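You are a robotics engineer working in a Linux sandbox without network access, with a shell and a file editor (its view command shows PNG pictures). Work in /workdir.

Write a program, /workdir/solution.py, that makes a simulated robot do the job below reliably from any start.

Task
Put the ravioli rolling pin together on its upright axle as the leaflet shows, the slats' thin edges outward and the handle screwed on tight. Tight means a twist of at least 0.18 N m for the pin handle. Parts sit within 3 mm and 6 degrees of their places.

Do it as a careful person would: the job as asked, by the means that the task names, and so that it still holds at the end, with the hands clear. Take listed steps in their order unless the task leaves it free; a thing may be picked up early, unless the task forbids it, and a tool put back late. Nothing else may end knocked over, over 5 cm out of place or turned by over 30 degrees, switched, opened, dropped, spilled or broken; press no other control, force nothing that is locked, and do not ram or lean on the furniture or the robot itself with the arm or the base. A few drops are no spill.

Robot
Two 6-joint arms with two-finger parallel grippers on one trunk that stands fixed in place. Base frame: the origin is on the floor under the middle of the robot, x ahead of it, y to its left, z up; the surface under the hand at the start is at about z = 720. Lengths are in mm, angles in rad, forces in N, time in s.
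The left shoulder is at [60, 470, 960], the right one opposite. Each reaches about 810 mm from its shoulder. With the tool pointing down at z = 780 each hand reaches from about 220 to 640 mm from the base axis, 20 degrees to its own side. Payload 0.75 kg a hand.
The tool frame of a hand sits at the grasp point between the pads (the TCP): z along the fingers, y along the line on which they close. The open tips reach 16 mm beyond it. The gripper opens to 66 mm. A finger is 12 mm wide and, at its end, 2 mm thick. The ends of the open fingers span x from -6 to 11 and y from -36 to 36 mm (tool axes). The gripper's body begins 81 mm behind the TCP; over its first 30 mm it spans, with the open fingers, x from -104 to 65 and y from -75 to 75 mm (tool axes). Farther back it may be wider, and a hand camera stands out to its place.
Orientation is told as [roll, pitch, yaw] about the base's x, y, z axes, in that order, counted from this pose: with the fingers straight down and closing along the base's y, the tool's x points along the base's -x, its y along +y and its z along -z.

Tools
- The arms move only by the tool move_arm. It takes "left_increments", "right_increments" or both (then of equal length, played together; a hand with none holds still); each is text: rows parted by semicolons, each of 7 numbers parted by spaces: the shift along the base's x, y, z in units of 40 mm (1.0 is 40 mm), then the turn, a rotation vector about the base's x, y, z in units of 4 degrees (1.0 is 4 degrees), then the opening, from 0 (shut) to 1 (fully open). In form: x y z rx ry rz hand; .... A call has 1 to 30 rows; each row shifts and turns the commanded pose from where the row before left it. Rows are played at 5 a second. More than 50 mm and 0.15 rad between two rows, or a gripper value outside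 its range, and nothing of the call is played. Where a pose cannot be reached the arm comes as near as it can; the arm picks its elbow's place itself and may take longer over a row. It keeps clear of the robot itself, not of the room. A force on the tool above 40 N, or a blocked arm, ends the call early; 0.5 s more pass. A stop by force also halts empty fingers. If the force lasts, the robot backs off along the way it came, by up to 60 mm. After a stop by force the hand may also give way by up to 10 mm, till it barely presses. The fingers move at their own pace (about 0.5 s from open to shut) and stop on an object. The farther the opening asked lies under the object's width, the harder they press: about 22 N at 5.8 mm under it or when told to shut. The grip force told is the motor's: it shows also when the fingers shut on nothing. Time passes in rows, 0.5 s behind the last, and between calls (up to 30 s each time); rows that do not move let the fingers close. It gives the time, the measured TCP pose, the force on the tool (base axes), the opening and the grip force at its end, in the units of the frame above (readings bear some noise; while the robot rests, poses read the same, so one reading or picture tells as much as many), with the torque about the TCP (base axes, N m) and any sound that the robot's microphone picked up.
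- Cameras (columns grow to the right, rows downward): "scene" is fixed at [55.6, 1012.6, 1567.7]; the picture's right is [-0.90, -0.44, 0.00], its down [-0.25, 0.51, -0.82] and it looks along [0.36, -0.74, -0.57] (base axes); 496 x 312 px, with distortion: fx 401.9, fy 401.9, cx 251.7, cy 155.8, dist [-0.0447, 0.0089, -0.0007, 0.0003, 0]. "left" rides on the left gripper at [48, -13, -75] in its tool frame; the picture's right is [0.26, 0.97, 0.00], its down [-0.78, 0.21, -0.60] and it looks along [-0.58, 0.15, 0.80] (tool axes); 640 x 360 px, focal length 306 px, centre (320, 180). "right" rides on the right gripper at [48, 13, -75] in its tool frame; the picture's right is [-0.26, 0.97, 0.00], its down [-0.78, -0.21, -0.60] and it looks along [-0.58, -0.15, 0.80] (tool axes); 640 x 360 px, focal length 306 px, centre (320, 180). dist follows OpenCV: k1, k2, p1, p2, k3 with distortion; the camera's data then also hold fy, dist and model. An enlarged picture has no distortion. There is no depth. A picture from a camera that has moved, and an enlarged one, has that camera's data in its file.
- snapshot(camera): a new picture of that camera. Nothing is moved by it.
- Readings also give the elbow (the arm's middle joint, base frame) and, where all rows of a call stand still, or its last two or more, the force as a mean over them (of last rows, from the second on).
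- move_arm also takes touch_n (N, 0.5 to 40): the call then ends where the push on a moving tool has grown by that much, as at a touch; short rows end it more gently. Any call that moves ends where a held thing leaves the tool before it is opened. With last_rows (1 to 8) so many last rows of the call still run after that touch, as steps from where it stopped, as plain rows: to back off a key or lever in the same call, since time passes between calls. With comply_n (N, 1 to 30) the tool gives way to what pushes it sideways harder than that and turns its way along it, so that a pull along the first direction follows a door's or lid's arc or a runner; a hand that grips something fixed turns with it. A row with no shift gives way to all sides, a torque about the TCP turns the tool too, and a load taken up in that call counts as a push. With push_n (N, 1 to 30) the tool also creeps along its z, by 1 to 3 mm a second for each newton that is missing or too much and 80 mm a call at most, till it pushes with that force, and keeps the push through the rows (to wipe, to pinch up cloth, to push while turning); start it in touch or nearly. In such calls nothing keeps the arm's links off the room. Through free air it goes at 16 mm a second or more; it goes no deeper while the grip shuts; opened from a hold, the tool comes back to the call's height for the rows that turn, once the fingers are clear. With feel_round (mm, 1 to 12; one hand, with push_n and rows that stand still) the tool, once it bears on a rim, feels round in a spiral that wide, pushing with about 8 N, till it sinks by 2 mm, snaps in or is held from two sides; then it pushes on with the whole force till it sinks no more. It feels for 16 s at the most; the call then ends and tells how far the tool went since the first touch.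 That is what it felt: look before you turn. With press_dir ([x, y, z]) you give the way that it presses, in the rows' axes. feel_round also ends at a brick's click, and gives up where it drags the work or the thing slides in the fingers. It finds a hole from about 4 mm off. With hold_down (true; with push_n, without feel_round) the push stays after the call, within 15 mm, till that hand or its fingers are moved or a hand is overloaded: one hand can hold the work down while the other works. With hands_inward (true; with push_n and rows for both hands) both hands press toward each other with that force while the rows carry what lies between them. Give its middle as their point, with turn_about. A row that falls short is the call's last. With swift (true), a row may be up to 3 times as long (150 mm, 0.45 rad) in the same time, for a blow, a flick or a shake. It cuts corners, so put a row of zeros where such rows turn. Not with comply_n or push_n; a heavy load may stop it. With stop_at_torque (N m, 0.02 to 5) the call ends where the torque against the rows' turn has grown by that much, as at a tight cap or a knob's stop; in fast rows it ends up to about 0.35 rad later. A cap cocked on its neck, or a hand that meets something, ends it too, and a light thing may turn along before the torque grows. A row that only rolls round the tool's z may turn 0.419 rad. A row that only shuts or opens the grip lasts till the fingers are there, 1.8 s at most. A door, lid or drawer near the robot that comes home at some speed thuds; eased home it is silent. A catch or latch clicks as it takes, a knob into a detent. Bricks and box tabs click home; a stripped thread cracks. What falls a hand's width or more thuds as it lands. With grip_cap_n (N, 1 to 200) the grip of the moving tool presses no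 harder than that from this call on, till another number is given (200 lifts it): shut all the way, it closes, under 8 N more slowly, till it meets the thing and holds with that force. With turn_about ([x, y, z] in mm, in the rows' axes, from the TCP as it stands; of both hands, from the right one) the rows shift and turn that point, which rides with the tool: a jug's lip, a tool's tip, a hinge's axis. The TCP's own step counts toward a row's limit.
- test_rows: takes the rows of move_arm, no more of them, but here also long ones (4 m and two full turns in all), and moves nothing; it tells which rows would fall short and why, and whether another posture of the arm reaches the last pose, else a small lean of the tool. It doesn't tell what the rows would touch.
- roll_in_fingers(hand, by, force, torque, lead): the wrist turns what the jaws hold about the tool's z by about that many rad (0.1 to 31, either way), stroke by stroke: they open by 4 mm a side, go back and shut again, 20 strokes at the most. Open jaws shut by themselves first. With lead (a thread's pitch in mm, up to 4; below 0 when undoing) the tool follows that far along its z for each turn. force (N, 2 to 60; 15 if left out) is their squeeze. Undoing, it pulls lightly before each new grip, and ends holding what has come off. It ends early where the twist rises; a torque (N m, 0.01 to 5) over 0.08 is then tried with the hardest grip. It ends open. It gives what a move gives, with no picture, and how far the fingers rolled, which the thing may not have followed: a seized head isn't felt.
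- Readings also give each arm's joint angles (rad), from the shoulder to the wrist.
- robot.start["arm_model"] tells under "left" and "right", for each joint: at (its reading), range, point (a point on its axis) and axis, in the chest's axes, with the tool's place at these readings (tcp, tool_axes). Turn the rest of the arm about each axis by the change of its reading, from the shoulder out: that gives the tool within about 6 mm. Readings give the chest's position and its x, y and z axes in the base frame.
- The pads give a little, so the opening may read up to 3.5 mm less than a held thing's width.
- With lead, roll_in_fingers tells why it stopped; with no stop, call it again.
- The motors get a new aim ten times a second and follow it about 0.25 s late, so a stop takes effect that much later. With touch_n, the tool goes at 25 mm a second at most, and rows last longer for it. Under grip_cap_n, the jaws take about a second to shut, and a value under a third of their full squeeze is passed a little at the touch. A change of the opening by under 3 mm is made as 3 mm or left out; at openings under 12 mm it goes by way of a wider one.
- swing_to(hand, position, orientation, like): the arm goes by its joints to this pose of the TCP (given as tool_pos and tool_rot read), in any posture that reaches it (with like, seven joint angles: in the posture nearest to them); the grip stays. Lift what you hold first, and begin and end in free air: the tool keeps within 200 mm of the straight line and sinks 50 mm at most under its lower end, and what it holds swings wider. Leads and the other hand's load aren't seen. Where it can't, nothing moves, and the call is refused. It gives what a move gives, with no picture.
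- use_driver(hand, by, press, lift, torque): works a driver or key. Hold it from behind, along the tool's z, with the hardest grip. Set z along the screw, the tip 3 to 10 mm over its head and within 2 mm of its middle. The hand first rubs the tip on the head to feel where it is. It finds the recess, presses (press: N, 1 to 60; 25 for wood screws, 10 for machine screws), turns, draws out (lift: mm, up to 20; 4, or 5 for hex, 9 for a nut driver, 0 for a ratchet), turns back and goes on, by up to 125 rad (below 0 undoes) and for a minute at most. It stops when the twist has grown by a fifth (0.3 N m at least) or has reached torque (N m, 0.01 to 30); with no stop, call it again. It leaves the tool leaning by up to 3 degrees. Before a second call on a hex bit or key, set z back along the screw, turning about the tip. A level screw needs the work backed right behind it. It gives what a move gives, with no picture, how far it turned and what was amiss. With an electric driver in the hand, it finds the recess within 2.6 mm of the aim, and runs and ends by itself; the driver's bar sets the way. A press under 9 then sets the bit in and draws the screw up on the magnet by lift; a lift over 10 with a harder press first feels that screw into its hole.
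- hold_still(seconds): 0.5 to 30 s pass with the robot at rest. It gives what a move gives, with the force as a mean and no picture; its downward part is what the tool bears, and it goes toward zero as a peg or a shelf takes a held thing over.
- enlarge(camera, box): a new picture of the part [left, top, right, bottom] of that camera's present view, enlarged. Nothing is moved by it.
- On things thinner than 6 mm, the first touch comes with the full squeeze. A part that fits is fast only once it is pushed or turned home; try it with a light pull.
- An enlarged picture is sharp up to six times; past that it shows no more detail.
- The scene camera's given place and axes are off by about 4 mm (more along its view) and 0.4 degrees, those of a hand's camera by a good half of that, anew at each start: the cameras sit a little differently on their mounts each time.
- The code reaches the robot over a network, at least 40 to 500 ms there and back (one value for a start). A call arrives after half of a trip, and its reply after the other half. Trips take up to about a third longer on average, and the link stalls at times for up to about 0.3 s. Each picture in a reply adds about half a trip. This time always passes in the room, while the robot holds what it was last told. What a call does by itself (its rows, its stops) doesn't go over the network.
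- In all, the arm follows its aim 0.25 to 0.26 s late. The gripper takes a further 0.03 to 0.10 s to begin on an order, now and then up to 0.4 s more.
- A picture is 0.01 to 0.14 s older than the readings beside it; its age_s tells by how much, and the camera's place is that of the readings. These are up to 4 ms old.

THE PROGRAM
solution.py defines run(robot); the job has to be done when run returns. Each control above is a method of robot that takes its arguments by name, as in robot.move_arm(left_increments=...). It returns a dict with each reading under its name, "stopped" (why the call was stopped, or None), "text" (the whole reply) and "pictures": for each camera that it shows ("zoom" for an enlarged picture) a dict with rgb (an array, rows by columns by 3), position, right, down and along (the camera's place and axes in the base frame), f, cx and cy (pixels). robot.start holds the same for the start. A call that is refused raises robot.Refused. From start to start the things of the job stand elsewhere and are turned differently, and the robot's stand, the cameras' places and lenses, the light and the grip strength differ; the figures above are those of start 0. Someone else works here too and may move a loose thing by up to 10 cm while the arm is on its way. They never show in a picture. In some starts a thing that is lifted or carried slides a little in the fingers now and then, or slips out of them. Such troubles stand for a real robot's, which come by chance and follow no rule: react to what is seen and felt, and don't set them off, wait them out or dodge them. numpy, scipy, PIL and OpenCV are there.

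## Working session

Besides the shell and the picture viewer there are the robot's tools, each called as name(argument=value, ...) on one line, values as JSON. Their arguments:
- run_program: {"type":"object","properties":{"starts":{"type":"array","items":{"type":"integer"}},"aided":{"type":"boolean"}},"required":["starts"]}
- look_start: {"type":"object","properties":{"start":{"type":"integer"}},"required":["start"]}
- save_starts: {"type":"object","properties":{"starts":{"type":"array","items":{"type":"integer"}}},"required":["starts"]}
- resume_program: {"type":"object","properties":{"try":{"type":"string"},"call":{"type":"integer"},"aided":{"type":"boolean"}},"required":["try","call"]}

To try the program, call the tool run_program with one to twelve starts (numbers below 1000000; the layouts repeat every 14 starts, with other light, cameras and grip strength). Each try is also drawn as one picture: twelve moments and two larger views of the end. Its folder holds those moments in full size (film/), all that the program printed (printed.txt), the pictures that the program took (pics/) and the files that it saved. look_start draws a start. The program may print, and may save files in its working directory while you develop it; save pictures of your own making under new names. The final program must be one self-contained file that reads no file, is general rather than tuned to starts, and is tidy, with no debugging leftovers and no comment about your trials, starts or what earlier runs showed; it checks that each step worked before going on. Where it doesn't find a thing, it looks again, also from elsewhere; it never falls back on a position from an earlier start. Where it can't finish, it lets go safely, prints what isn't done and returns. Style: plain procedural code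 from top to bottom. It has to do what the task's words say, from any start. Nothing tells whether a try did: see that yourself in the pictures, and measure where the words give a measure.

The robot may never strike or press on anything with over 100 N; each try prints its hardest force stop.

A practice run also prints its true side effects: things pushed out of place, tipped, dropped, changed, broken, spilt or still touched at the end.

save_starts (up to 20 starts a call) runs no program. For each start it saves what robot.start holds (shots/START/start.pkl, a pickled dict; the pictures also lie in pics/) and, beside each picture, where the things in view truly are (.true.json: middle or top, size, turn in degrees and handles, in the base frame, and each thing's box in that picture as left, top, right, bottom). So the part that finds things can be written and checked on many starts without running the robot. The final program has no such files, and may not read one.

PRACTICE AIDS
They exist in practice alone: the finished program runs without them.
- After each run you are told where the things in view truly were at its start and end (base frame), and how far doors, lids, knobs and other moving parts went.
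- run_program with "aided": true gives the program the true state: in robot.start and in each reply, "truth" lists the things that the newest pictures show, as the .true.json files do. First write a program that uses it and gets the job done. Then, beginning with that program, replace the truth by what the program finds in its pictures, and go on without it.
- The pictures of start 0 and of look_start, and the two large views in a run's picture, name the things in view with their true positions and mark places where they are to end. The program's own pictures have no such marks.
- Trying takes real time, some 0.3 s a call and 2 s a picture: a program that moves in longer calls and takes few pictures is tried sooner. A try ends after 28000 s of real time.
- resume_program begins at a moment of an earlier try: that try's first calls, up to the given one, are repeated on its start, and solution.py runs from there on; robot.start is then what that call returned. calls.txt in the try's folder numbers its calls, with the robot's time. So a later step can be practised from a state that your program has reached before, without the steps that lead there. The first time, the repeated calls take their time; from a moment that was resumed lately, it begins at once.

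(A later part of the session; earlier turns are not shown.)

```bash
cd /workdir; sed -n 381,740p dev/p8_work.py; cat dev/p9_run.py
```

```text
        else:
            make_room(robot, [max(loose, key=lambda thing: ease_of_taking(thing, []))], [])
        direct = best_pick(["left"], loose, height)
        say("direct", kind, float(direct[0]), direct[2]["frame"][:3, 3])
        ferry = best_pick(HANDS, loose) if direct[0] <= (attempt == 0 and kind != "slat") else direct
        rating, hand, thing, grip, above = plan = ferry if ferry[0] > 1.3 * direct[0] else direct
        if rating == 0:
            raise Trouble("no hand can reach the %s" % kind)
        park(robot, other_hand(hand))
        pick(robot, hand, thing, grip, above)
        if plan is direct:
            return thing
        put_down(robot, hand, thing)
        park(robot, hand)
    raise Trouble("the %s can't be taken as needed" % kind)


# ---------------------------------------------------------------- putting parts on the axle


def top_part():
    """The uppermost disc or collar on the axle."""
    return max(things_of("disc", "placed") + things_of("collar", "placed"), key=lambda thing: thing["seat"][2, 3])


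def lower_end(thing):
    """The middle of a held part's lower end, in the tool's axes."""
    return carry(thing["frame"], [0, 0, -HALF_LENGTHS[thing["kind"]] * np.sign(thing["seat"][2, 2])])


def tool_at(thing, level):
    """The tool pose that holds a part in line with its seat, its lower end at a level of the axle."""
    guide = top_part()["frame"] @ inverse(top_part()["seat"]) if thing["kind"] == "slat" else axle_pose()
    lift = level + HALF_LENGTHS[thing["kind"]] - thing["seat"][2, 3]
    return guide @ shifted(thing["seat"], lift * UP) @ inverse(thing["frame"])


def level_of(thing):
    return carry(inverse(axle_pose()) @ tool_pose("left"), lower_end(thing))[2]


def bring_over(robot, thing, height):
    """Choose a held part's seat and bring it over the axle; gives the level down to which the fingers can go with it."""
    rating, above, drop, thing["seat"] = best_seat("left", thing, height, thing["frame"], {})
    say("seat", float(rating), float(drop), above)
    if rating == 0:
        raise Trouble("the %s lies wrong in the fingers" % thing["kind"])
    over = tool_at(thing, AXLE_TOP + 18)
    travel(robot, "left", nearest_posture("left", shifted(over, -45 * unit(over[:3, 2] * [1, 1, 0])), above))
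    look_closely(robot, "left", carry(axle_pose(), [0, 0, 240]), 45, things_of("axle"))
    return height - HALF_LENGTHS[thing["kind"]] + drop


def line_up(robot, thing, level, headings):
    """Hold a part's lower end in line at a level, as the left camera sees it, or the right one from these headings."""
    for number in range(5):
        settle(robot, "left", tool_at(thing, level), 1.2 if number else 2.5, lower_end(thing), 0.3)
        if headings:
            point = carry(tool_at(thing, level), lower_end(thing))
            if number < len(headings):
                go_to_see(robot, "right", point, 160, headings[number], 1.15, 35)
            view = see_load(robot, thing, "right", point + 12 * UP, 42)
            observe("right", view, top_part())
        else:
            observe("left", see_load(robot, thing, "left"), things_of("axle")[0])
        if number + 1 >= len(headings) and distance_to("left", tool_at(thing, level), lower_end(thing), 0.3) < 2:
            break


def dip(robot, thing, mouth, level):
    """Lower a part's end from just over the level of a mouth to a level in it; tells whether it went in."""
    settle(robot, "left", tool_at(thing, mouth + 3), 0.9, lower_end(thing), 0.3)
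    inch(robot, "left", tool_at(thing, level - 2), lower_end(thing), 0.5, 6)
    pin_moved(0.03)
    say("dip", mouth, level, level_of(thing), misses("left", tool_at(thing, level), lower_end(thing), 1)[0], robot.last["left_force"])
    return level_of(thing) < level + 4


def lower(robot, thing, level):
    """Slide a part down to a level; tells whether it got there."""
    glide(robot, "left", tool_at(thing, level - 3), 5)
    say("lower", level, level_of(thing), misses("left", tool_at(thing, level), lower_end(thing), 1)[0], robot.last["left_force"])
    return level_of(thing) < level + 6


def note_seated(thing, lift=0.0):
    """Put a part on the map at its seat, or so far over it; it counts as missed till a picture shows it."""
    put(thing, axle_pose() @ shifted(thing["seat"], lift * UP), doubts([0.3, 0.3, 0.5], [0.01, 0.01, 0.02]),
        follows=thing_motion(things_of("axle")[0]))
    thing.update(state="placed", missed=1)


def leave_in_seat(robot, thing, lift=0.0):
    relax(robot, "left")
    note_seated(thing, lift)
    set_fingers(robot, "left", RELEASES[thing["kind"]])
    pin_moved(0.05)


def thread_on(robot, thing, height):
    """Lower a held disc, sleeve or collar down the axle to its height."""
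    see_load(robot, thing, "left")
    lowest = bring_over(robot, thing, height)
    for _ in range(4):
        glide(robot, "left", tool_at(thing, AXLE_TOP + 10))
        line_up(robot, thing, AXLE_TOP + 3, [])
        if dip(robot, thing, SHAFT_TOP, max(SHAFT_TOP - 10, lowest)) and lower(robot, thing, lowest):
            leave_in_seat(robot, thing)
            back_off(robot, "left")
            look(robot, "left")
            return
    raise Trouble("the %s won't go down the axle" % thing["kind"])


def press_home(robot, slat):
    """Push a slat down with the shut fingers, till they meet the top disc."""
    edge = np.array([-4.0, 0.0, 10.0])
    top = carry(axle_pose(), [*slat["seat"][:2, 3], STACK_TOP])
    flush = pose(top, tool_pose("left")[:3, :3]) @ pose(-edge * [np.sign(tool_pose("left")[2, 0]), 1, 1])
    glide(robot, "left", shifted(tool_pose("left"), 30 * UP))
    set_fingers(robot, "left", 0)
    glide(robot, "left", shifted(flush, -3 * UP), 6)
    proud = (tool_pose("left") - flush)[2, 3]
    say("pressed", proud, robot.last["left_force"])
    glide(robot, "left", shifted(tool_pose("left"), HOVER))
    pin_moved(0.05)
    return proud < 4.5


def slide_in(robot, slat, height):
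    """Slide a held slat down a free row of notches."""
    lowest = bring_over(robot, slat, height)
    headings = [0.1, 1.4]
    go_to_see(robot, "right", carry(axle_pose(), [0, 0, 290]), 200, headings[0], 1.2, 40)
    look(robot, "right")
    for _ in range(6):
        glide(robot, "left", tool_at(slat, AXLE_TOP + 10))
        line_up(robot, slat, STACK_TOP + 6, headings)
        if dip(robot, slat, STACK_TOP, STACK_TOP - 9) and lower(robot, slat, lowest):
            leave_in_seat(robot, slat)
            if press_home(robot, slat):
                look(robot, "right")
            return
        headings.reverse()
    raise Trouble("the slat won't go into its notch")


def stand_on_stud(robot, handle, height):
    """Lower the held handle over the stud, till it stands on the thread."""
    see_load(robot, handle, "left")
    bring_over(robot, handle, height)
    headings = [0.1, 1.4]
    for _ in range(5):
        glide(robot, "left", tool_at(handle, AXLE_TOP + 10))
        line_up(robot, handle, AXLE_TOP + 4, headings)
        if dip(robot, handle, AXLE_TOP, AXLE_TOP - 6):
            leave_in_seat(robot, handle, THREAD)
            back_off(robot, "left")
            look(robot, "right")
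            return
        headings.reverse()
    raise Trouble("the handle won't go over the stud")


def search_axle(robot, thing):
    """Look along the axle for a part that was let go or lost there. Where it hangs over its seat, it is loose again."""
    kind, seat, options = thing["kind"], thing["seat"], []
    forget(thing)
    lifts = np.arange(0, AXLE_TOP + HALF_LENGTHS[kind] - seat[2, 3] + 1, 5) if kind != "handle" else [THREAD]
    for hand, heading in (("left", -0.5), ("right", 0.5)):
        park(robot, other_hand(hand))
        go_to_see(robot, hand, carry(axle_pose(), [0, 0, seat[2, 3] / 2 + 140]), 250, heading, 1.1, 60)
        view = look(robot, hand)
        colour, blockers = wood_mask(hand, view, kind), blockers_for(hand)
        for lift in lifts:
            guess = seen_from(hand, {"hand": None, "frame": axle_pose() @ shifted(seat, lift * UP)})[0]
            fit = fit_shape(view, SHAPES[kind], guess, doubts([1.5, 1.5, 2.5], [0.03, 0.03, 0.05 if kind == "slat" else 0.2]), blockers)
            if fit and fit["share"] > 0.62 and colour[silhouette(view, SHAPES[kind], fit["frame"])].mean() > 0.6:
                options.append((fit["share"], camera_pose(hand) @ fit["frame"]))
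        if options:
            break
    else:
        raise Trouble("the %s is not on the axle" % kind)
    frame = max(options, key=lambda option: option[0])[1]
    lift = carry(inverse(axle_pose()), frame[:3, 3])[2] - seat[2, 3]
    say("search_axle", kind, lift, [round(option[0], 2) for option in options])
    if lift > lifts[0] + 3.5:
        put(thing, frame, doubts(1.5, 0.04))
        thing["state"] = "loose"
        raise Trouble("the %s hangs over its place" % kind)
    note_seated(thing, lifts[0])


# ---------------------------------------------------------------- turning about the axle

FLANGE_GRIP, STUD_GRIP, HANDLE_GRIP = 94, 263, 305
STROKE, PITCH, TIGHT = 1.6, 1.25, 0.18


def sweep(start, angle, sink=0.0):
    """Tool poses that go from start round the axle."""
    shares = np.linspace(0, 1, int(abs(angle) / 0.125) + 2)
    return [axle_pose() @ pose(-sink * share * UP, turn(2, angle * share)) @ inverse(axle_pose()) @ start for share in shares]


def plan_sweep(hand, level, angle, opening, cameras):
    """The best grip round the pin at a level for a turn by an angle: its rating, the tool's pose and the joint angles behind it."""
    best, point = (0, None, None), carry(axle_pose(), [0, 0, level])
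    facing = np.arctan2(*(point - ARMS[hand]["shoulder"])[1::-1])
    pin = things_of("axle") + [part for part in things_of(None, "placed")
                               if abs(part["seat"][2, 3] - level) < HALF_LENGTHS[part["kind"]] + 20]
    for aside, lean, camera_above in itertools.product(np.radians(np.arange(-60, 61, 10)), np.radians([45, 55, 65, 75, 85]), cameras):
        start = tool_for(point, facing + aside - angle / 2, lean, camera_above)
        ease, path = easiest_path(hand, [nudge(start, [0, 0, -back, 0, 0, 0]) for back in (70, 45, 20)] + sweep(start, angle))
        rating = ease and ease - 0.03 * abs(np.diff(path, axis=0)).sum()
        if rating > best[0] and clearance(hand, path, opening, pin).min() > 10:
            best = (rating, start, path[0])
    if best[0] == 0:
        raise Trouble("the %s hand can't get at the pin" % hand)
    return best[1:]


def reach_round(robot, hand, level, angle, opening, cameras):
    """Put a hand's open fingers round the pin at a level, ready for a turn by an angle; gives the tool's pose."""
    start, behind = plan_sweep(hand, level, angle, opening, cameras)
    travel(robot, hand, behind)
    set_fingers(robot, hand, opening)
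    before = axle_pose()
    for back in (35, 0):
        look(robot, hand)
        start, before = shifted(start, carry(axle_pose(), [0, 0, level]) - carry(before, [0, 0, level])), axle_pose()
        settle(robot, hand, nudge(start, [0, 0, -back, 0, 0, 0]), 1.5, PAD)
    return start


def let_go(robot, hand, opening):
    """Open the fingers that hold the pin and draw them straight back."""
    relax(robot, hand)
    set_fingers(robot, hand, opening)
    glide(robot, hand, nudge(tool_pose(hand), [0, 0, -60, 0, 0, 0]))


def turn_with(robot, hand, start, angle):
    """Take the gripped pin round by an angle."""
    before = tool_pose(hand)
    trace(robot, hand, sweep(start, angle))
    pin_moved(0.05, yaw_of(tool_pose(hand) @ inverse(before)))


def turn_pin(robot, angle):
    """Turn the pin by its stud, stroke by stroke."""
    strokes = int(abs(angle) / 0.9) + 1
    park(robot, "right")
    start = reach_round(robot, "left", STUD_GRIP, angle / strokes, 40, [True])
    for stroke in range(strokes):
        if stroke:
            set_fingers(robot, "left", 40)
            trace(robot, "left", sweep(start, angle / strokes)[::-1])
            settle(robot, "left", start, 2, PAD)
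        shut(robot, "left", 7.5, "stud")
        turn_with(robot, "left", start, angle / strokes)
    let_go(robot, "left", 40)
    if not all(look_closely(robot, "left", carry(axle_pose(), [0, 0, 250]), 40, [top_part()])):
        pin_moved(0.3)
        look_closely(robot, "left", carry(axle_pose(), [0, 0, 250]), 40, [top_part()])
        raise Trouble("the pin did not turn as it should")


def turn_to(yaw):
    """The shortest turn that gives the pin a yaw."""
    return (yaw - yaw_of(axle_pose()) + np.pi) % (2 * np.pi) - np.pi


def face_pin(robot, yaws):
    """Turn the pin to about the handiest of these yaws."""
    for _ in range(5):
        angle = min((turn_to(yaw) for yaw in yaws), key=lambda angle: abs(angle - 0.3))
        if abs(angle) < 0.25:
            return
        turn_pin(robot, np.clip(angle, -1.75, 1.75))
    raise Trouble("the pin won't turn")


# ---------------------------------------------------------------- screwing the handle on


def hold_pin(robot, yaw):
    """Take the pin by its flange with the right hand, and hold it at a yaw."""
    look(robot, "right")
    angle = np.clip(turn_to(yaw), -0.5, 0.5)
    start = reach_round(robot, "right", FLANGE_GRIP, angle, OPEN, [True, False])
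    shut(robot, "right", WIDTHS["disc"], "pin")
    turn_with(robot, "right", start, np.clip(turn_to(yaw), angle - 0.1, angle + 0.1))
    jostle(things_of("axle") + things_of(None, "placed"), axle_pose(), doubts(0.2, [0.008, 0.008, 0.01]))


def stroke(robot, start, opening):
    """Go back round the handle from start with open fingers, then clockwise with this opening, pressing down lightly.

    Gives the torque about the axle at the end, as the mean of what the two arms read.
    """
    take_command(robot, "left")
    back = sweep(start, STROKE)[1:]
    path = follow("left", true_joints("left"), back + sweep(back[-1], -STROKE, 3)[1:])
    if len(path) < 2 * len(back):
        raise Trouble("the left arm can't get round the handle")
    back, forth = np.split(commands_along("left", path), 2)
    openings = [OPENINGS["handle"]] * (len(back) + 2) + [opening] * (len(forth) + 1)
    play(robot, "left", np.vstack([ARMS["left"]["command"], back, back[-1], back[-1], forth]), openings)
    left, right = [arm["torque"][2] + np.cross((tool_pose(hand) - axle_pose())[:3, 3] / 1000, arm["force"])[2]
                   for hand, arm in ARMS.items()]
    say("stroke", opening, ARMS["left"]["gap"], float(left), float(right), offset(start, tool_pose("left"))[:3])
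    return (left - right) / 2


def handle_lift():
    handle = things_of("handle", "placed")[0]
    return (inverse(top_part()["frame"] @ inverse(top_part()["seat"])) @ handle["frame"] - handle["seat"])[2, 3]


def screw_on(robot, yaw):
    """Hold the pin at a yaw and turn the handle till it is down and the fingers slip on it; gives the twist.

    Strokes with open fingers tell how much of the torque is the arms' own friction.
    """
    handle = things_of("handle", "placed")[0]
    needed, twists = max(0, handle_lift()) / PITCH * 2 * np.pi / STROKE, []
    hold_pin(robot, yaw)
    start = nudge(reach_round(robot, "left", HANDLE_GRIP, STROKE, OPENINGS["handle"], [False]), [0, 0, 4, 0, 0, 0])
    friction = np.mean([stroke(robot, start, OPENINGS["handle"]) for _ in range(2)])
    for count in range(1, int(needed) + 13):
        twists.append(stroke(robot, start, 0) - friction)
        twist = np.sort(twists[-4:])[-3:].mean()
        if not -7 < ARMS["left"]["gap"] - WIDTHS["handle"] < 2.5:
            raise Trouble("the fingers lost the handle")
        if handle_lift() > 0:
            handle["frame"] = shifted(handle["frame"], -PITCH * STROKE / (2 * np.pi) * UP)
        if count >= max(needed, 4) and twist >= TIGHT:
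            break
    say("twists", needed, (100 * np.array(twists)).round())
    let_go(robot, "left", OPENINGS["handle"])
    let_go(robot, "right", OPEN)
    pin_moved(0.05)
    go_to_see(robot, "right", carry(axle_pose(), [0, 0, 262]), 170, 0.7, 1.2, 35)
    loosen(handle, doubts([0.2, 0.2, 2.5], 0.005))
    look(robot, "right")
    seen = look_closely(robot, "right", carry(axle_pose(), [0, 0, 268]), 40, [top_part(), handle])
    say("handle lift", seen, handle_lift(), against_truth())
    if not seen[1] or handle_lift() > 2 or twist < TIGHT:
        raise Trouble("the handle does not get down and tight")
    return twist


# ---------------------------------------------------------------- the job

PARTS = [("disc", 100), ("sleeve", 124), ("disc", 148), ("sleeve", 172), ("disc", 196), ("sleeve", 220), ("disc", 244),
         ("slat", 172), ("slat", 172), ("slat", 172), ("slat", 172), ("collar", 252), ("handle", 296)]
NOTCH_BEARING = np.radians(190)


def get_ready(robot):
    """Find the arms' errors and all things; gives the yaw at which the axle stands.

    Each arm first maps the table alone: till then it can't tell the other arm's finds apart.
    """
    clear_map()
    for hand in reversed(HANDS):
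        THINGS.clear()
        view = take_picture(robot, hand)
        observe_fingers(hand, view)
        discover(hand, view)
        park(robot, other_hand(hand))
        for _, place, heading in [entry for entry in SURVEY if entry[0] == hand][:2]:
            look_over(robot, hand, place, heading, 400)
    survey(robot, 6)
    say(missing_kinds(), against_truth())
    if not things_of("axle") or not things_of("holder"):
        raise Trouble("the axle or the slat holder is not to be found")
    for hand, heading in (("right", 0.7), ("left", -0.5)):
        park(robot, other_hand(hand))
        go_to_see(robot, hand, carry(axle_pose(), [0, 0, 230]), 150, heading, 0.8)
        look(robot, hand)
        if not all(look_closely(robot, hand, carry(axle_pose(), [0, 0, 230]), 45, things_of("axle"))):
            raise Trouble("the cameras don't agree on the axle")
    say("home", np.degrees(yaw_of(axle_pose())), against_truth())
    mark("surveyed")
    return yaw_of(axle_pose())


def get_clear(robot, hand):
    """Bring a hand into free air: lift what it carries, or else open it and draw it back."""
    if load_of(hand):
        set_fingers(robot, hand, 0)
        glide(robot, hand, shifted(tool_pose(hand), (lift_for(load_of(hand)) - 15) * UP))
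    elif clearance(hand, true_joints(hand)) < 15:
        relax(robot, hand)
        set_fingers(robot, hand, min(ARMS[hand]["gap"] + 16, OPEN))
        back_off(robot, hand)


def fit_part(robot, kind, height, home):
    """Fetch a part, put it in its place and see that it is there."""
    if not load_of("left") and kind in ("slat", "collar"):
        face_pin(robot, [NOTCH_BEARING - yaw for yaw in free_notches()] or [home])
    thing = fetch(robot, kind, height)
    try:
        {"slat": slide_in, "handle": stand_on_stud}.get(kind, thread_on)(robot, thing, height)
    except Trouble as trouble:
        say("TROUBLE at the axle", trouble)
        if thing["state"] == "held" or "seat" not in thing:
            raise
        get_clear(robot, "left")
    if thing["state"] == "lost" or thing["missed"]:
        search_axle(robot, thing)
    say(against_truth())
    mark("part%d" % len(things_of(None, "placed")))


def persist(robot, step, *arguments):
    """Do a step. After a trouble, get the hands clear and begin it anew, every other time with a new grip."""
    for attempt in range(9):
        try:
            for hand in HANDS * (attempt > 0):
                get_clear(robot, hand)
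                if load_of(hand) and (hand == "right" or attempt % 2 == 0):
                    put_down(robot, hand, load_of(hand))
            return step(robot, *arguments)
        except Trouble as trouble:
            say("TROUBLE", trouble)
            last = trouble
            doubt_arms()
    raise last


def withdraw(robot):
    """Leave both hands empty and clear of everything."""
    for hand in HANDS:
        if load_of(hand):
            put_down(robot, hand, load_of(hand))
        get_clear(robot, hand)
    for hand in HANDS:
        park(robot, hand)


def run(robot):
    set_up_arms(robot.start)
    try:
        home = persist(robot, get_ready)
        for kind, height in PARTS:
            persist(robot, fit_part, kind, height, home)
        print("The pin is together; its handle is tight at %.2f N m." % persist(robot, screw_on, home))
    except Trouble as trouble:
        left_over = [kind for kind, _ in PARTS[len(things_of(None, "placed")):]]
        print("Not done: %s, because %s." % (", ".join(left_over + ["tightening the handle"]), trouble))
    try:
        persist(robot, withdraw)
    except Trouble as trouble:
        print("The hands are not clear: %s." % trouble)
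```

```bash
cd /workdir; cat dev/wrap.py; cat dev/lib.py; cat dev/ed.py; cat allfake.sh; cat dev/fake.py; cat dev/t23.py; ls runs | tail -20
```

```text
# ---------------------------------------------------------------- development harness
import pickle, time, sys, traceback
np.set_printoptions(precision=1, suppress=True, linewidth=200)
KIND={'notched disc':'disc','spacer sleeve':'sleeve','long slat':'slat','end collar':'collar','pin handle':'handle','pin axle':'axle','slat holder':'holder'}
class Rec:
    def __init__(s,robot): s.r=robot; s.start=robot.start; s.Refused=robot.Refused; s.log=[]; s.n=0; s.t=0; s.truth=[]
    def __getattr__(s,n):
        def f(**k):
            s.n+=1
            try: r=getattr(s.r,n)(**k)
            except s.Refused as e:
                say('REFUSED',n,str(e)[:150]); raise
            s.t=r.get('t',s.t); s.truth=r.get('truth') or s.truth; s.last=r
            if r.get('stopped'): say('STOPPED',n,r['stopped'])
            if 't' in r:
                extra=[l for l in r['text'].split('\n') if l.strip() and l.split(':')[0] not in r]
                if extra: say('TEXT',n,' | '.join(extra)[:300])
            s.log.append((s.n,n,k,{a:b for a,b in r.items() if a not in('pictures','text')}))
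            return r
        return f
REC=[None]; LINES=[]; VIEWS=[]
def say(*a):
    LINES.append('[%d %.0fs] '%(REC[0].n,REC[0].t)+' '.join('%.2f'%x if isinstance(x,float) else str(x) for x in a))
def state(): return dict(THINGS=THINGS,FILTER=FILTER,ARMS=ARMS,start=REC[0].start,n=REC[0].n)
def mark(name):
    say('MARK',name); pickle.dump(state(),open('state_%s.pkl'%name,'wb'))
def restore(path):
    d=pickle.load(open(path,'rb')); THINGS[:]=d['THINGS']; FILTER.update(d['FILTER']); ARMS.update(d['ARMS']); REC[0].start=d['start']; REC[0].n=d['n']
    for t in things_of(None,'placed'):
        if 'seat' not in t:
            f=inverse(axle_pose())@t['frame']; t['seat']=pose([0,0,4*round(f[2,3]/4)],np.round(f[:3,:3]) if t['kind']=='disc' else f[:3,:3])
def against_truth():
    o=[]
    for t in REC[0].truth:
        k=KIND.get(t['name']); c=np.array(t['centre'],float)
        if k is None or not things_of(k): continue
        if k in('axle','holder'): c[2]=720
        e=min((thing_pose(x)[:3,3]-c for x in things_of(k)),key=np.linalg.norm); o.append('%s%s'%(k[:3],e.round().astype(int).tolist()))
    return ' '.join(o).replace(', ',',')
_take_picture=take_picture
def take_picture(robot,hand,point=None,radius=0):
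    v=_take_picture(robot,hand,point,radius); flush_view()
    pic=dict(list(REC[0].last['pictures'].values())[0]); pic['rgb']=cv2.imencode('.jpg',np.ascontiguousarray(pic['rgb']),[1,96,cv2.IMWRITE_JPEG_SAMPLING_FACTOR,cv2.IMWRITE_JPEG_SAMPLING_FACTOR_444])[1]
    st=dict(state(),start=None,pic=pic,hand=hand)
    VIEWS.append((REC[0].n,hand,v,pickle.dumps(st))); return v
def flush_view():
    while VIEWS:
        n,hand,v,st=VIEWS.pop()
        im=(255*np.clip(v['rgb'],0,1)**.7).astype('uint8')
        for shape,frame,col in v.get('drawn',[]):
            p=outline(v,shape,frame,v.get('blockers',()),count=300)[0]
            for u in project(v,carry(frame,p)): cv2.circle(im,(int(round(u[0]*16)),int(round(u[1]*16))),6,col,-1,cv2.LINE_AA,4)
        cv2.putText(im,'%d %s'%(n,hand),(5,18),0,.6,(255,255,0),1)
        cv2.imwrite('v%04d.jpg'%n,im[...,::-1]); open('v%04d.pkl'%n,'wb').write(st)
_observe=observe; _fit_shape=fit_shape; LASTFIT=[None]
def fit_shape(*a,**k):
    LASTFIT[0]=_fit_shape(*a,**k); return LASTFIT[0]
def observe(hand,view,thing,*a,**k):
    g=seen_from(hand,thing)[0]; r=_observe(hand,view,thing,*a,**k); f=LASTFIT[0]
    if r is not None:
        view.setdefault('drawn',[]).append((SHAPES[thing['kind']],seen_from(hand,thing)[0],(0,255,0) if r else (255,0,0)))
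        d=offset(g,f['frame'])
        if view['f']>320 or not r or thing['hand']: say('  obs',hand[0],thing['kind'],thing['state'],r,'share',float(f['share']),f['count'],d[:3],np.degrees(d[3:]))
    return r
_settle=settle
def settle(robot,hand,goal,within,point,upward=1.):
    n=REC[0].n; d=distance_to(hand,goal,point,upward); _settle(robot,hand,goal,within,point,upward); say('  settle',d,'->',distance_to(hand,goal,point,upward),'in',REC[0].n-n)
_run=run
def run(robot):
    robot=REC[0]=Rec(robot); t0=time.process_time()
    try: (dev_run if 'dev_run' in globals() else _run)(robot)
    except Exception: say(traceback.format_exc())
    flush_view(); say('cpu',time.process_time()-t0)
    pickle.dump(robot.log,open('log.pkl','wb')); open('say.txt','w').write('\n'.join(LINES)+'\n'); print(*LINES[-3:],sep='\n')
import glob as _g
for _f in sorted(_g.glob('/workdir/dev/p[0-9]_*.py'))+['/workdir/dev/viz.py']: exec(compile(open(_f).read(),_f,'exec'))
def say(*a): print(*a)
def mark(n): pass
def at(run,n):
    """restore the state at picture n of a run; gives hand, view"""
    d=sorted(glob.glob('/workdir/runs/'+(run.replace(':','_start') if ':' in run else run+'*')))[-1]; st=pickle.load(open(d+'/v%04d.pkl'%n,'rb'))
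    THINGS[:]=st['THINGS']; FILTER.update(st['FILTER']); ARMS.update(st['ARMS'])
    if 'pic' in st: p=dict(st['pic'],rgb=cv2.imdecode(st['pic']['rgb'],1)); h=st['hand']
    else:
        f=sorted(glob.glob(d+'/pics/*.png'))[sorted(glob.glob(d+'/v*.pkl')).index(d+'/v%04d.pkl'%n)]; p=load(f); h=min(HANDS,key=lambda h:np.linalg.norm(camera_pose(h)[:3,3]-p['position']))
    v=prepare(p); v['grey']=ARMS[h]['grey']; return h,v
def fit_params(make,p0,sd,items,rounds=(10,6,4,3,3),show=True):
    """items: (view, frame, spread, blockers)"""
    from scipy.spatial import cKDTree
    p=np.array(p0,float); frames=[it[1] for it in items]; n=len(p)
    for reach in rounds:
        sh=make(p); shs=[make(p+.05*e) for e in np.eye(n)]
        H=np.zeros((n+6*len(items),)*2); g=np.zeros(len(H)); H[:n,:n]=np.diag(1/np.square(sd)); g[:n]=(p0-p)/np.square(sd); rms=[]
        for k,(v,f0,sp,bl) in enumerate(items):
            f=frames[k]; P,A,R=outline(v,sh,f,bl,600); u,N=edge_normals(v,f,P,A)
            pl,stg=edge_candidates(dict(v,grey=-1),u,N,R,reach); sup=stg/(1+(pl/(.5*reach))**2); j=sup.argmax(1); m=pl[np.arange(len(j)),j]; w=sup.max(1)/(1+(m/(.35*reach))**2)
            J=np.zeros((len(P),len(H))); J[:,n+6*k:n+6*k+6]=np.einsum('ni,nij->nj',N,pixel_slopes(v,f,P))
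            e0=sh['edges']; d=e0[:,1]-e0[:,0]; t=np.clip(np.einsum('nej,ej->ne',P[:,None]-e0[:,0],d)/(d*d).sum(1),0,1)
            i=np.linalg.norm(P[:,None]-e0[:,0]-t[...,None]*d,axis=2).argmin(1); t=t[np.arange(len(i)),i][:,None]
            for a,s2 in enumerate(shs):
                e=s2['edges']
                if len(e)==len(e0): J[:,a]=np.einsum('ij,ij->i',project(v,carry(f,e[i,0]*(1-t)+e[i,1]*t))-u,N)/.05
            w=w*.3; H+=J.T@(w[:,None]*J); g+=J.T@(w*m); s=slice(n+6*k,n+6*k+6); H[s,s]+=np.linalg.inv(sp); g[s]+=np.linalg.solve(sp,offset(f,f0)); rms.append(np.median(abs(m)))
        x=np.linalg.solve(H,g); p=p+x[:n]; frames=[nudge(f,x[n+6*k:n+6*k+6]) for k,f in enumerate(frames)]
    print(p,'\n sd',np.sqrt(np.diag(np.linalg.inv(H))[:n]),'\n',np.array(rms))
    if show: mont([draw(it[0],[(make(p),f,(0,255,0))],gamma=.55) for it,f in zip(items,frames)],'pics/m.png',2,640)
    return p,frames
def item(run,n,pick,extra=.3):
    h,v=at(run,n); t=pick(); g,S=seen_from(h,t); return v,g,S@FILTER['cov']@S.T+doubts(extra,.002),blockers_for(h,t)
def sub(path, old, new):
    path='/workdir/dev/'+path; s=open(path).read(); assert s.count(old)==1,(path,old,s.count(old)); open(path,'w').write(s.replace(old,new))
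def cut(path, a, b, new):
    path='/workdir/dev/'+path; s=open(path).read(); i=s.index(a); j=s.index(b,i) if b else len(s); open(path,'w').write(s[:i]+new+s[j:])
#!/bin/bash
cd /workdir; export OMP_NUM_THREADS=1
L=${@:-$(seq 0 13)}
echo $L | tr ' ' '\n' | xargs -P2 -I{} sh -c 'python3 dev/fake.py {} > /tmp/fake{}.txt 2>&1'; for i in $L; do grep -v '^  \|^Trace\|^KeyError\|^$\|^During\|^The pin' /tmp/fake$i.txt | tail -8; done
# offline stand-in: perfect perception and a kinematic arm, to check the flow and the planning
import sys,json,pickle,time,traceback,glob as _g
for _f in sorted(_g.glob('/workdir/dev/p[0-9]_*.py')): exec(compile(open(_f).read(),_f,'exec'))
np.set_printoptions(precision=1,suppress=True,linewidth=200)
S=int(sys.argv[1]); VERB=len(sys.argv)>2
KIND={'notched disc':'disc','spacer sleeve':'sleeve','long slat':'slat','end collar':'collar','pin handle':'handle','pin axle':'axle','slat holder':'holder'}
T={}
for c in ['scene','left','right']:
    for t in json.load(open(f'/workdir/shots/{S}/pics/000_{c}.true.json'))['things']: T[(t['name'],tuple(t['centre']))]=t
if S==7: T[('slat holder',())]=dict(name='slat holder',centre=[*np.mean([t['centre'][:2] for t in T.values() if t['name']=='long slat'],axis=0),747],yaw=159-270,tilt=0)
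def say(*a):
    if VERB or a[0] in('TROUBLE','TROUBLE at the axle','room','dragged'): print('[%d %.0f]'%(R.n,R.t),*a)
    if a[0]=='TROUBLE':
        pickle.dump(dict(THINGS=THINGS,FILTER=FILTER,ARMS=ARMS),open('/tmp/trouble%d.pkl'%S,'wb')); R.troubles=getattr(R,'troubles',0)+1
        if R.troubles>2: raise KeyError('enough')
    if a[0] in('direct','seat'): R.notes.append('%s%.1f'%(a[1][:3] if a[0]=='direct' else '/',a[2] if a[0]=='direct' else a[1])+('d%d'%a[2] if a[0]=='seat' and a[2] else ''))
def mark(n): pass
def against_truth(): return ''
class Fake:
    class Refused(Exception): pass
    def __init__(s):
        s.start=pickle.load(open(f'/workdir/shots/{S}/start.pkl','rb')); s.last=dict(s.start); s.n=0; s.t=0; s.notes=[]; s.cmd={}; s.pics=0; s.strokes=0
    def go(s,hand,q):
        j=s.j.get(hand,ARMS[hand]['joints']); d,u=leads(hand,q-leads(hand,q).mean(0))-ARMS[hand]['learnt']; s.j[hand]=np.clip(j,q-u,q-d); s.cmd[hand]=q
    j={}
    def reply(s,hand):
        t=forward(hand,s.j[hand])[0]; s.n+=1
        s.last.update({hand+'_tool_pos':t[:3,3],hand+'_tool_rot':Rotation.from_matrix(t[:3,:3]@TOOL_DOWN).as_euler('xyz'),hand+'_joint angles':np.insert(s.j[hand],2,0),'stopped':None})
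        return dict(s.last)
    def swing_to(s,hand,position,like,orientation):
        s.go(hand,np.delete(like,2)); s.t+=2; return s.reply(hand)
    def move_arm(s,**k):
        (key,rows),=k.items(); hand=key.split('_')[0]; rows=np.array([r.split() for r in rows.split(';')],float); assert len(rows)<=30
        for r in rows:
            assert np.linalg.norm(r[:3])<1.25 and np.radians(4*np.linalg.norm(r[3:6]))<.15,r
            t=forward(hand,s.cmd[hand])[0]; t=pose(t[:3,3]+40*r[:3],Rotation.from_rotvec(np.radians(4*r[3:6])).as_matrix()@t[:3,:3])
            s.go(hand,nearest_posture(hand,t,s.cmd[hand]))
        gap=rows[-1,6]*OPEN; p=carry(forward(hand,s.j[hand])[0],PAD)
        if gap==0:
            if load_of(hand): gap=WIDTHS[load_of(hand)['kind']]-1.3
            else:
                q=carry(inverse(axle_pose()),p)
                near=[t for t in things_of(None,'loose','stored')+things_of('handle') if min(block_distance(carry(inverse(t['frame']),p),b) for b in BLOCKS[t['kind']])<5]
                gap=WIDTHS[near[0]['kind']]-1.3 if near else (56.7 if q[2]<110 else 6.6) if np.hypot(*q[:2])<8 else 0
                if near and near[0]['state']=='placed':
                    s.strokes+=1; s.last['left_ft_torque']=[0,0,.6*(s.strokes>24)]
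        s.last[hand+'_finger_gap']=gap; s.t+=.2*len(rows)+1
        return s.reply(hand)
def take_picture(robot,hand,point=None,radius=0): robot.pics+=1; robot.t+=.55; return None
def observe(hand,view,thing):
    thing['missed']=0; return True
def observe_fingers(*a): pass
def find_facing(view,slat):
    y=np.radians([t['yaw'] for t in T.values() if t['name']=='long slat'][0]); slat['frame']=pose(slat['frame'][:3,3],turn(2,y)); slat['facing']=True
def discover(hand,view):
    if THINGS or hand=='right': return
    for t in T.values():
        k=KIND.get(t['name']); c=np.array(t['centre'],float)
        if not k: continue
        if k in('axle','holder'): c[2]=720
        f=pose(c,turn(2,np.radians(t['yaw']))@(turn(1,np.radians(91.5)) if t['tilt']>45 else np.eye(3)))
        put(dict(kind=k,state='fixed' if k in('axle','holder') else 'stored' if k=='slat' else 'loose',facing=k!='slat'),f,doubts(1,.01))
    if missing_kinds(): print('layout lacks',missing_kinds())
    for k in missing_kinds():
        if k=='slat':
            for x,y in HOLDER_SOCKETS:
                f=things_of('holder')[0]['frame']@pose([x,y,84])
                if min(np.linalg.norm(f[:3,3]-o['frame'][:3,3]) for o in things_of('slat'))>9: put(dict(kind=k,state='stored',facing=False),f,doubts(1,.01))
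        while len(things_of(k))<WANTED[k]: put(dict(kind=k,state='loose'),pose([300+60*len(things_of(k)),-380,720+HALF_LENGTHS[k]]),doubts(1,.01))
R=Fake(); t0=time.process_time()
if 'HOOK' in globals(): HOOK()
try: run(R)
except Exception: traceback.print_exc()
print('start',S,'calls',R.n,'pics',R.pics,'sim',round(R.t),'cpu',round(time.process_time()-t0),' '.join(R.notes))
exec(open('/workdir/dev/lib.py').read())
np.set_printoptions(precision=2,suppress=True,linewidth=200)
def load_state(p):
    d=pickle.load(open(p,'rb')); THINGS[:]=d['THINGS']; FILTER.update(d['FILTER']); ARMS.update(d['ARMS'])
if __name__=='__main__':
    load_state('/workdir/runs/027_start7/state_part11.pkl')
    for h in HANDS: print(h,true_joints(h),tool_pose(h)[:3,3],tool_pose(h)[:3,2],clearance(h,true_joints(h)))
    print(ARMS['right']['limits'])
    path=np.linspace(true_joints('right'),PARKED,20); print(clearance('right',path))
    for i in range(5): print(plan_path('right',PARKED,60) is not None,plan_path('right',PARKED,0) is not None)
    print('left',plan_path('left',PARKED,60))
026_start2
026_start3
026_start4
026_start5
026_start6
026_start7
026_start8
026_start9
027_start1
027_start10
027_start11
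027_start12
027_start2
027_start3
027_start4
027_start5
027_start6
027_start7
027_start8
027_start9
```

```bash
cd /workdir; for s in 5 7; do echo == $s; awk '/MARK part7/{f=1} f' runs/027_start$s/say.txt | grep -v 'obs l\|settle\|facing\|axl\[' | cut -c1-190 | head -75; done
```

```text
== 5
[429 617s] MARK part7
 [ 22. 300.]
 [ 20. 200.]
 [ 20.   0.]]
 [ 45. 200.]
 [ 41. 300.]
 [ 22.   0.]]
 [ 42.   0.]
 [ 41. 200.]
 [ 40. 300.]]
 [ 35. 200.]
 [ 31. 300.]
 [ 29.   0.]]
[436 620s] room 0.21 0.60 [-30.9  22.1   0. ]
[451 644s] gap slat 12.50 22.00
[457 657s] direct slat 2.83 [497.8 212.2 804.1]
[470 673s] gap slat 12.50 21.70
[471 677s] seat 1.89 35.27 [0.5 0.6 0.8 1.1 1.2 1.9]
[478 684s]   obs r slat held True share 0.99 142 [-0.   0.   1.1] [-0.2  0.7  1.1]
[482 689s]   obs r slat held True share 0.96 365 [ 1.2 -0.3 -0.1] [ 0.2 -0.7 -0.4]
[482 689s]   obs r disc placed True share 0.83 150 [ 0.5 -0.2 -0.2] [ 0.  -0.2 -0. ]
[489 698s]   obs r slat held True share 0.81 289 [ 0.6 -0.  -0.3] [-0.1  0.2 -0.4]
[489 698s]   obs r disc placed True share 0.86 161 [-0.   0.6 -0.2] [ 0.2  0.1 -0.1]
[493 705s] dip 248 239 238.96 [ 0.1 -0.1  0.1 -0.1 -0.8  0.2] [1.0, -0.5, -0.1]
[494 711s] lower 131.27 130.17 [ 0.7  0.5  1.2  0.1 -0.2 -0. ] [1.1, 0.9, 2.7]
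[499 720s] pressed 2.44 [0.6, 0.0, 4.8]
[501 722s] MARK part8
[519 748s] gap stud 6.50 22.50
[526 760s] gap stud 6.50 21.80
[531 767s] direct slat 2.85 [438.4 215.1 803.8]
[545 785s] gap slat 12.90 21.80
[546 790s] seat 1.90 35.27 [0.5 0.6 0.8 0.9 1.1 2.2]
[553 796s]   obs r slat held True share 0.99 231 [ 0.2 -1.6  1.3] [-2.2  0.3  0.6]
[557 802s]   obs r slat held True share 0.98 272 [1.2 0.5 0.7] [ 0.1 -0.4 -0.5]
[557 802s]   obs r disc placed True share 0.82 147 [-0.4 -0.7  0.2] [-0.  -0.  -0.1]
[561 808s] REFUSED swing_to it found no way there; nothing moved
[564 811s]   obs r slat held True share 0.99 271 [-1.5 -2.6 -3.2] [-0.1 -0.2  0.2]
[564 811s]   obs r disc placed True share 0.87 161 [-0.8 -0.8  0.4] [-0.1 -0.3  0. ]
[566 815s] dip 248 239 242.56 [ 2.3  1.1 -3.6 -0.2 -0.8  0.3] [-8.7, 4.3, -2.6]
[567 821s] lower 131.27 171.08 [ -3.8  17.1 -39.8   2.1   1.1   0.1] [3.9, -4.2, 18.9]
[571 827s]   obs r slat held False share 0.31 506 [-3.3  1.   1.9] [0.2 0.5 0.2]
[571 827s]   obs r slat held True share 0.50 516 [ 0.1 -9.5  0.7] [-7.3  0.2 -0.5]
[571 827s]   obs r disc placed False share 0.12 173 [-0.6 -0.5 -0.3] [ 0.1 -0.   0.1]
[577 836s]   obs r slat held True share 0.54 385 [-2.2  6.4  3. ] [ 0.8 -0.2 -3.8]
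[577 836s]   obs r disc placed False share 0.21 146 [-2.8 -1.2  1.3] [-0.1 -0.1 -1.5]
[581 841s]   obs r slat held False share 0.39 263 [-0.2 -1.4  1. ] [0.3 0.1 0. ]
[581 841s]   obs r slat held True share 0.71 371 [ 2.5 -6.3  4. ] [ 0.7 -1.1  1.8]
[581 841s]   obs r disc placed False share 0.28 148 [-4.3  1.  -5.3] [0.4 0.6 1.2]
[583 843s]   obs r slat held True share 0.67 269 [0.7 0.3 0.5] [0.3 0.1 0.1]
[583 843s]   obs r disc placed False share 0.24 154 [-4.7 -0.2 -1.4] [0.1 0.5 1.4]
[585 847s] dip 248 239 238.08 [-1.7  0.6  0.9  0.  -0.6  0.2] [3.6, -1.9, 0.1]
[586 853s] lower 131.27 164.27 [ -1.8  15.  -33.    1.9   0.7   0.1] [2.5, -1.5, 16.6]
[590 859s]   obs r slat held False share 0.19 261 [ 0.9  3.6 -1.6] [ 0.6 -0.7 -0.4]
[590 859s]   obs r slat held True share 0.50 387 [  1.4 -11.1   6.9] [-12.5  -0.9   0.8]
[590 859s]   obs r disc placed False share 0.27 162 [3.3 1.2 0.3] [-0.  -0.3  2.6]
[596 868s]   obs r slat held True share 0.62 481 [ 0.3  0.8 10.4] [-0.2  2.1  0.2]
[596 868s]   obs r disc placed False share 0.17 148 [-1.1 -0.6 -2.1] [ 0.2  0.1 -2.2]
[599 872s]   obs r slat held True share 0.78 284 [-1.  -2.3 -0.9] [-0.5 -0.5  0.2]
[599 872s]   obs r disc placed False share 0.16 152 [-3.1 -2.2 -0.9] [-0.   0.1 -5.8]
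[601 874s]   obs r slat held True share 0.77 277 [-0.7 -1.2 -0.7] [-0.3 -0.   0.1]
[601 874s]   obs r disc placed False share 0.19 156 [-1.6 -1.5 -1. ] [ 0.1  0.1 -1.8]
[604 879s] dip 248 239 238.76 [ 1.2  0.8  0.2 -0.1 -0.6  0.2] [-2.3, 0.6, -1.5]
[605 885s] lower 131.27 168.55 [ -5.2  12.9 -37.3   2.1   1.1   0.1] [2.6, -2.0, 16.8]
[609 892s]   obs r slat held False share 0.48 500 [1.7 0.2 8.1] [ 0.4 -0.1  0.2]
[609 892s]   obs r slat held True share 0.82 466 [-0.8 -6.1 10.9] [ -6.7  -0.6 -13.6]
[609 892s]   obs r disc placed False share 0.34 137 [ 0.3  2.9 -7.9] [ 1.1  0.4 -0.5]
[616 902s]   obs r slat held True share 0.50 303 [1.1 0.3 2.3] [-0.3  0.2  0.4]
[616 902s]   obs r disc placed False share 0.40 129 [-0.6  0.6 -7. ] [ 0.8 -0.1 -2.3]
[620 909s] dip 248 239 238.63 [ 0.  -0.9  0.4 -0.6 -0.3 -0.3] [0.8, -2.3, 0.1]
[621 915s] lower 131.27 166.22 [ -7.4   9.7 -34.9   2.    1.3   0.1] [2.0, -2.9, 17.0]
[625 922s]   obs r slat held False share 0.25 289 [ 0.9  1.4 -3.9] [ 0.1 -0.5 -0.7]
[625 922s]   obs r slat held False share 0.45 265 [-0.   2.7  0.8] [0.4 1.1 8.1]
[625 922s]   obs r slat held False share 0.43 289 [-10.5  11.1  -2.9] [ -0.4   8.2 -19.8]
[625 922s] TROUBLE at the axle the slat is not to be seen in the fingers
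[625 922s] TROUBLE the slat is not to be seen in the fingers
== 7
[379 528s] MARK part7
 [ 19. 300.]
 [ 18.   0.]
 [ 17. 200.]]
 [ 53. 300.]
 [ 28. 200.]
 [ 21.   0.]]
 [ 48. 300.]
 [ 42. 200.]
 [ 37.   0.]]
 [ 34. 200.]
 [ 34. 300.]
 [ 32.   0.]]
[386 531s] room 0.00 0.60 [-35.9 -12.5   0. ]
[402 556s] gap slat 12.40 28.70
[408 567s] direct slat 2.84 [568.  294.3 803.7]
[423 586s] gap slat 12.40 29.00
[424 590s] seat 1.89 35.27 [0.5 0.5 0.8 0.8 1.3 2.1]
[430 596s]   obs r slat held True share 0.95 259 [-0.5 -0.2  0.5] [0.2 0.6 2.8]
[436 604s]   obs r slat held True share 0.97 204 [-0.1  1.3 -2. ] [ 0.6 -1.  -1.7]
[436 604s]   obs r disc placed True share 0.77 149 [ 1.3 -1.8 -1.6] [-0.3  0.3 -0.3]
[451 625s]   obs r slat held True share 0.65 277 [0.5 1.1 5.6] [-0.4  1.1 -0.1]
[451 625s]   obs r disc placed True share 0.80 171 [ 0.8  1.5 -0.5] [-0.2  0.3 -0.2]
[462 642s] dip 248 239 236.79 [ 4.1 -0.8  2.2 -0.1 -1.3  0.5] [-5.9, 2.2, -3.4]
[463 648s] lower 131.27 151.20 [ -3.7  11.3 -19.9   1.3   0.4  -0.4] [5.0, -1.2, 13.9]
[467 654s]   obs r slat held True share 0.69 301 [ 0.1 -3.1  2.1] [-0.9 -0.2 -0.1]
[467 654s]   obs r disc placed False share 0.16 170 [0.5 0.3 2. ] [ 0.  -0.1 -1.5]
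[474 663s]   obs r slat held True share 0.93 289 [ 0.6 -2.7 -4.8] [-1.9 -0.4 -1. ]
[474 663s]   obs r disc placed False share 0.12 156 [ 0.9 -0.3  2. ] [ 0.1 -0.2 -1.4]
[476 665s]   obs r slat held True share 0.91 277 [-0.7 -0.   0.1] [-0.2  0.2 -0.2]
[476 665s]   obs r disc placed False share 0.15 149 [ 0.9 -0.4  2. ] [ 0.  -0.2  0.1]
[487 682s] dip 248 239 236.85 [ 1.4 -0.7  2.2 -0.9 -0.9  0.6] [-6.6, 2.0, -2.4]
[488 687s] lower 131.27 130.33 [-1.6  0.3  1.  -0.  -0.  -0. ] [1.8, -1.0, 3.7]
[493 695s] pressed 3.38 [1.7, 0.0, 6.1]
[495 698s] MARK part8
[510 718s] gap stud 6.50 29.30
[518 731s] gap stud 6.70 29.00
[523 738s] direct slat 2.85 [502.1 250.8 803.3]
[538 756s] gap slat 12.40 28.80
[539 760s] seat 1.90 35.27 [0.5 0.4 1.1 0.9 1.1 2. ]
[544 765s] REFUSED swing_to it found no way there; nothing moved
[547 768s]   obs r slat held True share 0.78 332 [-1.1 -1.   2.2] [-0.4  1.4  1.6]
[547 768s]   obs r axle fixed False share 0.32 99 [0.  0.1 0.1] [ 0.2 -0.   0. ]
[551 773s]   obs r slat held True share 0.94 263 [-0.1 -1.3  1.3] [ 0.3 -1.5 -0.7]
[551 773s]   obs r disc placed True share 0.79 149 [ 0.4 -0.7  1. ] [0.2 0.1 0.1]
[558 783s]   obs r slat held True share 1.00 274 [ 0.2 -1.4  2.2] [-0.2  0.1  0.5]
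[558 783s]   obs r disc placed True share 0.78 160 [-0.9 -1.   0.5] [ 0.1 -0.3 -0.3]
[562 790s] dip 248 239 246.56 [-0.2  4.5 -7.6  0.3 -0.6  0.6] [-1.0, 0.9, 1.9]
[569 800s]   obs r slat held True share 0.98 269 [-0.5 -0.4  2.6] [-0.2 -0.   0.4]
[569 800s]   obs r disc placed True share 0.79 163 [-0.4  0.3  0.9] [ 0.1 -0.3 -0.1]
[575 808s]   obs r slat held True share 0.96 311 [ 0.   2.2 -3.3] [ 1.  -0.5 -1.1]
[575 808s]   obs r disc placed True share 0.76 160 [ 0.5 -0.1 -0.4] [0.1 0.3 0.1]
[582 819s] dip 248 239 239.78 [ 1.8 -0.6 -0.8 -0.5 -0.6  0.2] [-0.3, 1.0, -0.7]
[583 824s] lower 131.27 130.95 [-0.4 -0.   0.3  0.1 -0.1  0. ] [1.3, -1.3, 3.4]
[588 832s] pressed 2.92 [0.1, 0.2, 4.9]
[590 834s]   obs r slat stored False share 0.36 87 [ 0.2 -1.2  1.2] [ 0.4  0.1 -1.1]
[590 834s] MARK part9
[605 857s] gap stud 6.50 28.70
[614 871s] gap stud 6.50 29.30
[619 878s] direct slat 2.84 [511.3 306.7 804.1]
[635 898s] gap slat 12.40 29.60
[636 902s] seat 1.88 35.27 [0.5 0.4 0.9 0.8 1.2 2.1]
[642 908s]   obs r slat held True share 0.94 123 [-0.9 -2.6  1.3] [-0.3  1.2  0.2]
[646 913s]   obs r slat held True share 0.98 306 [1.  1.5 2.5] [-0.1  0.3 -0.7]
[646 913s]   obs r disc placed True share 0.75 150 [-1.   0.3  1.8] [-0.1 -0.  -0.2]
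[652 922s]   obs r slat held True share 1.00 312 [-2.3 -1.3 -0.8] [-0.1 -0.6  0.3]
[652 922s]   obs r disc placed True share 0.77 154 [-2.   1.2  0. ] [-0.2  0.2 -0.4]
[657 930s] dip 248 239 246.65 [-0.5  2.2 -7.7  0.1 -0.1  0.4] [3.5, -2.5, 5.0]
[661 934s]   obs r slat held True share 0.98 285 [ 0.1 -1.6 -0.4] [-0.3  0.1  0.6]
[661 934s]   obs r disc placed True share 0.84 165 [-0.3  0.6  0.4] [-0.2  0.2 -0. ]
[665 940s]   obs r slat held True share 0.94 366 [ 0.1  2.  -0.5] [ 0.8 -0.3 -0.8]
[665 940s]   obs r disc placed True share 0.75 154 [ 0.7 -0.9 -0.8] [ 0.  -0.2 -0.1]
[668 944s]   obs r slat held True share 0.98 263 [0.4 0.2 0.2] [ 0.1 -0.1 -0.1]
[668 944s]   obs r disc placed True share 0.78 153 [-0.1 -0.  -0.1] [ 0.1 -0.  -0. ]
[671 949s] dip 248 239 238.96 [-0.6  0.7  0.  -0.3 -0.4  0.1] [7.9, -4.4, 4.5]
```

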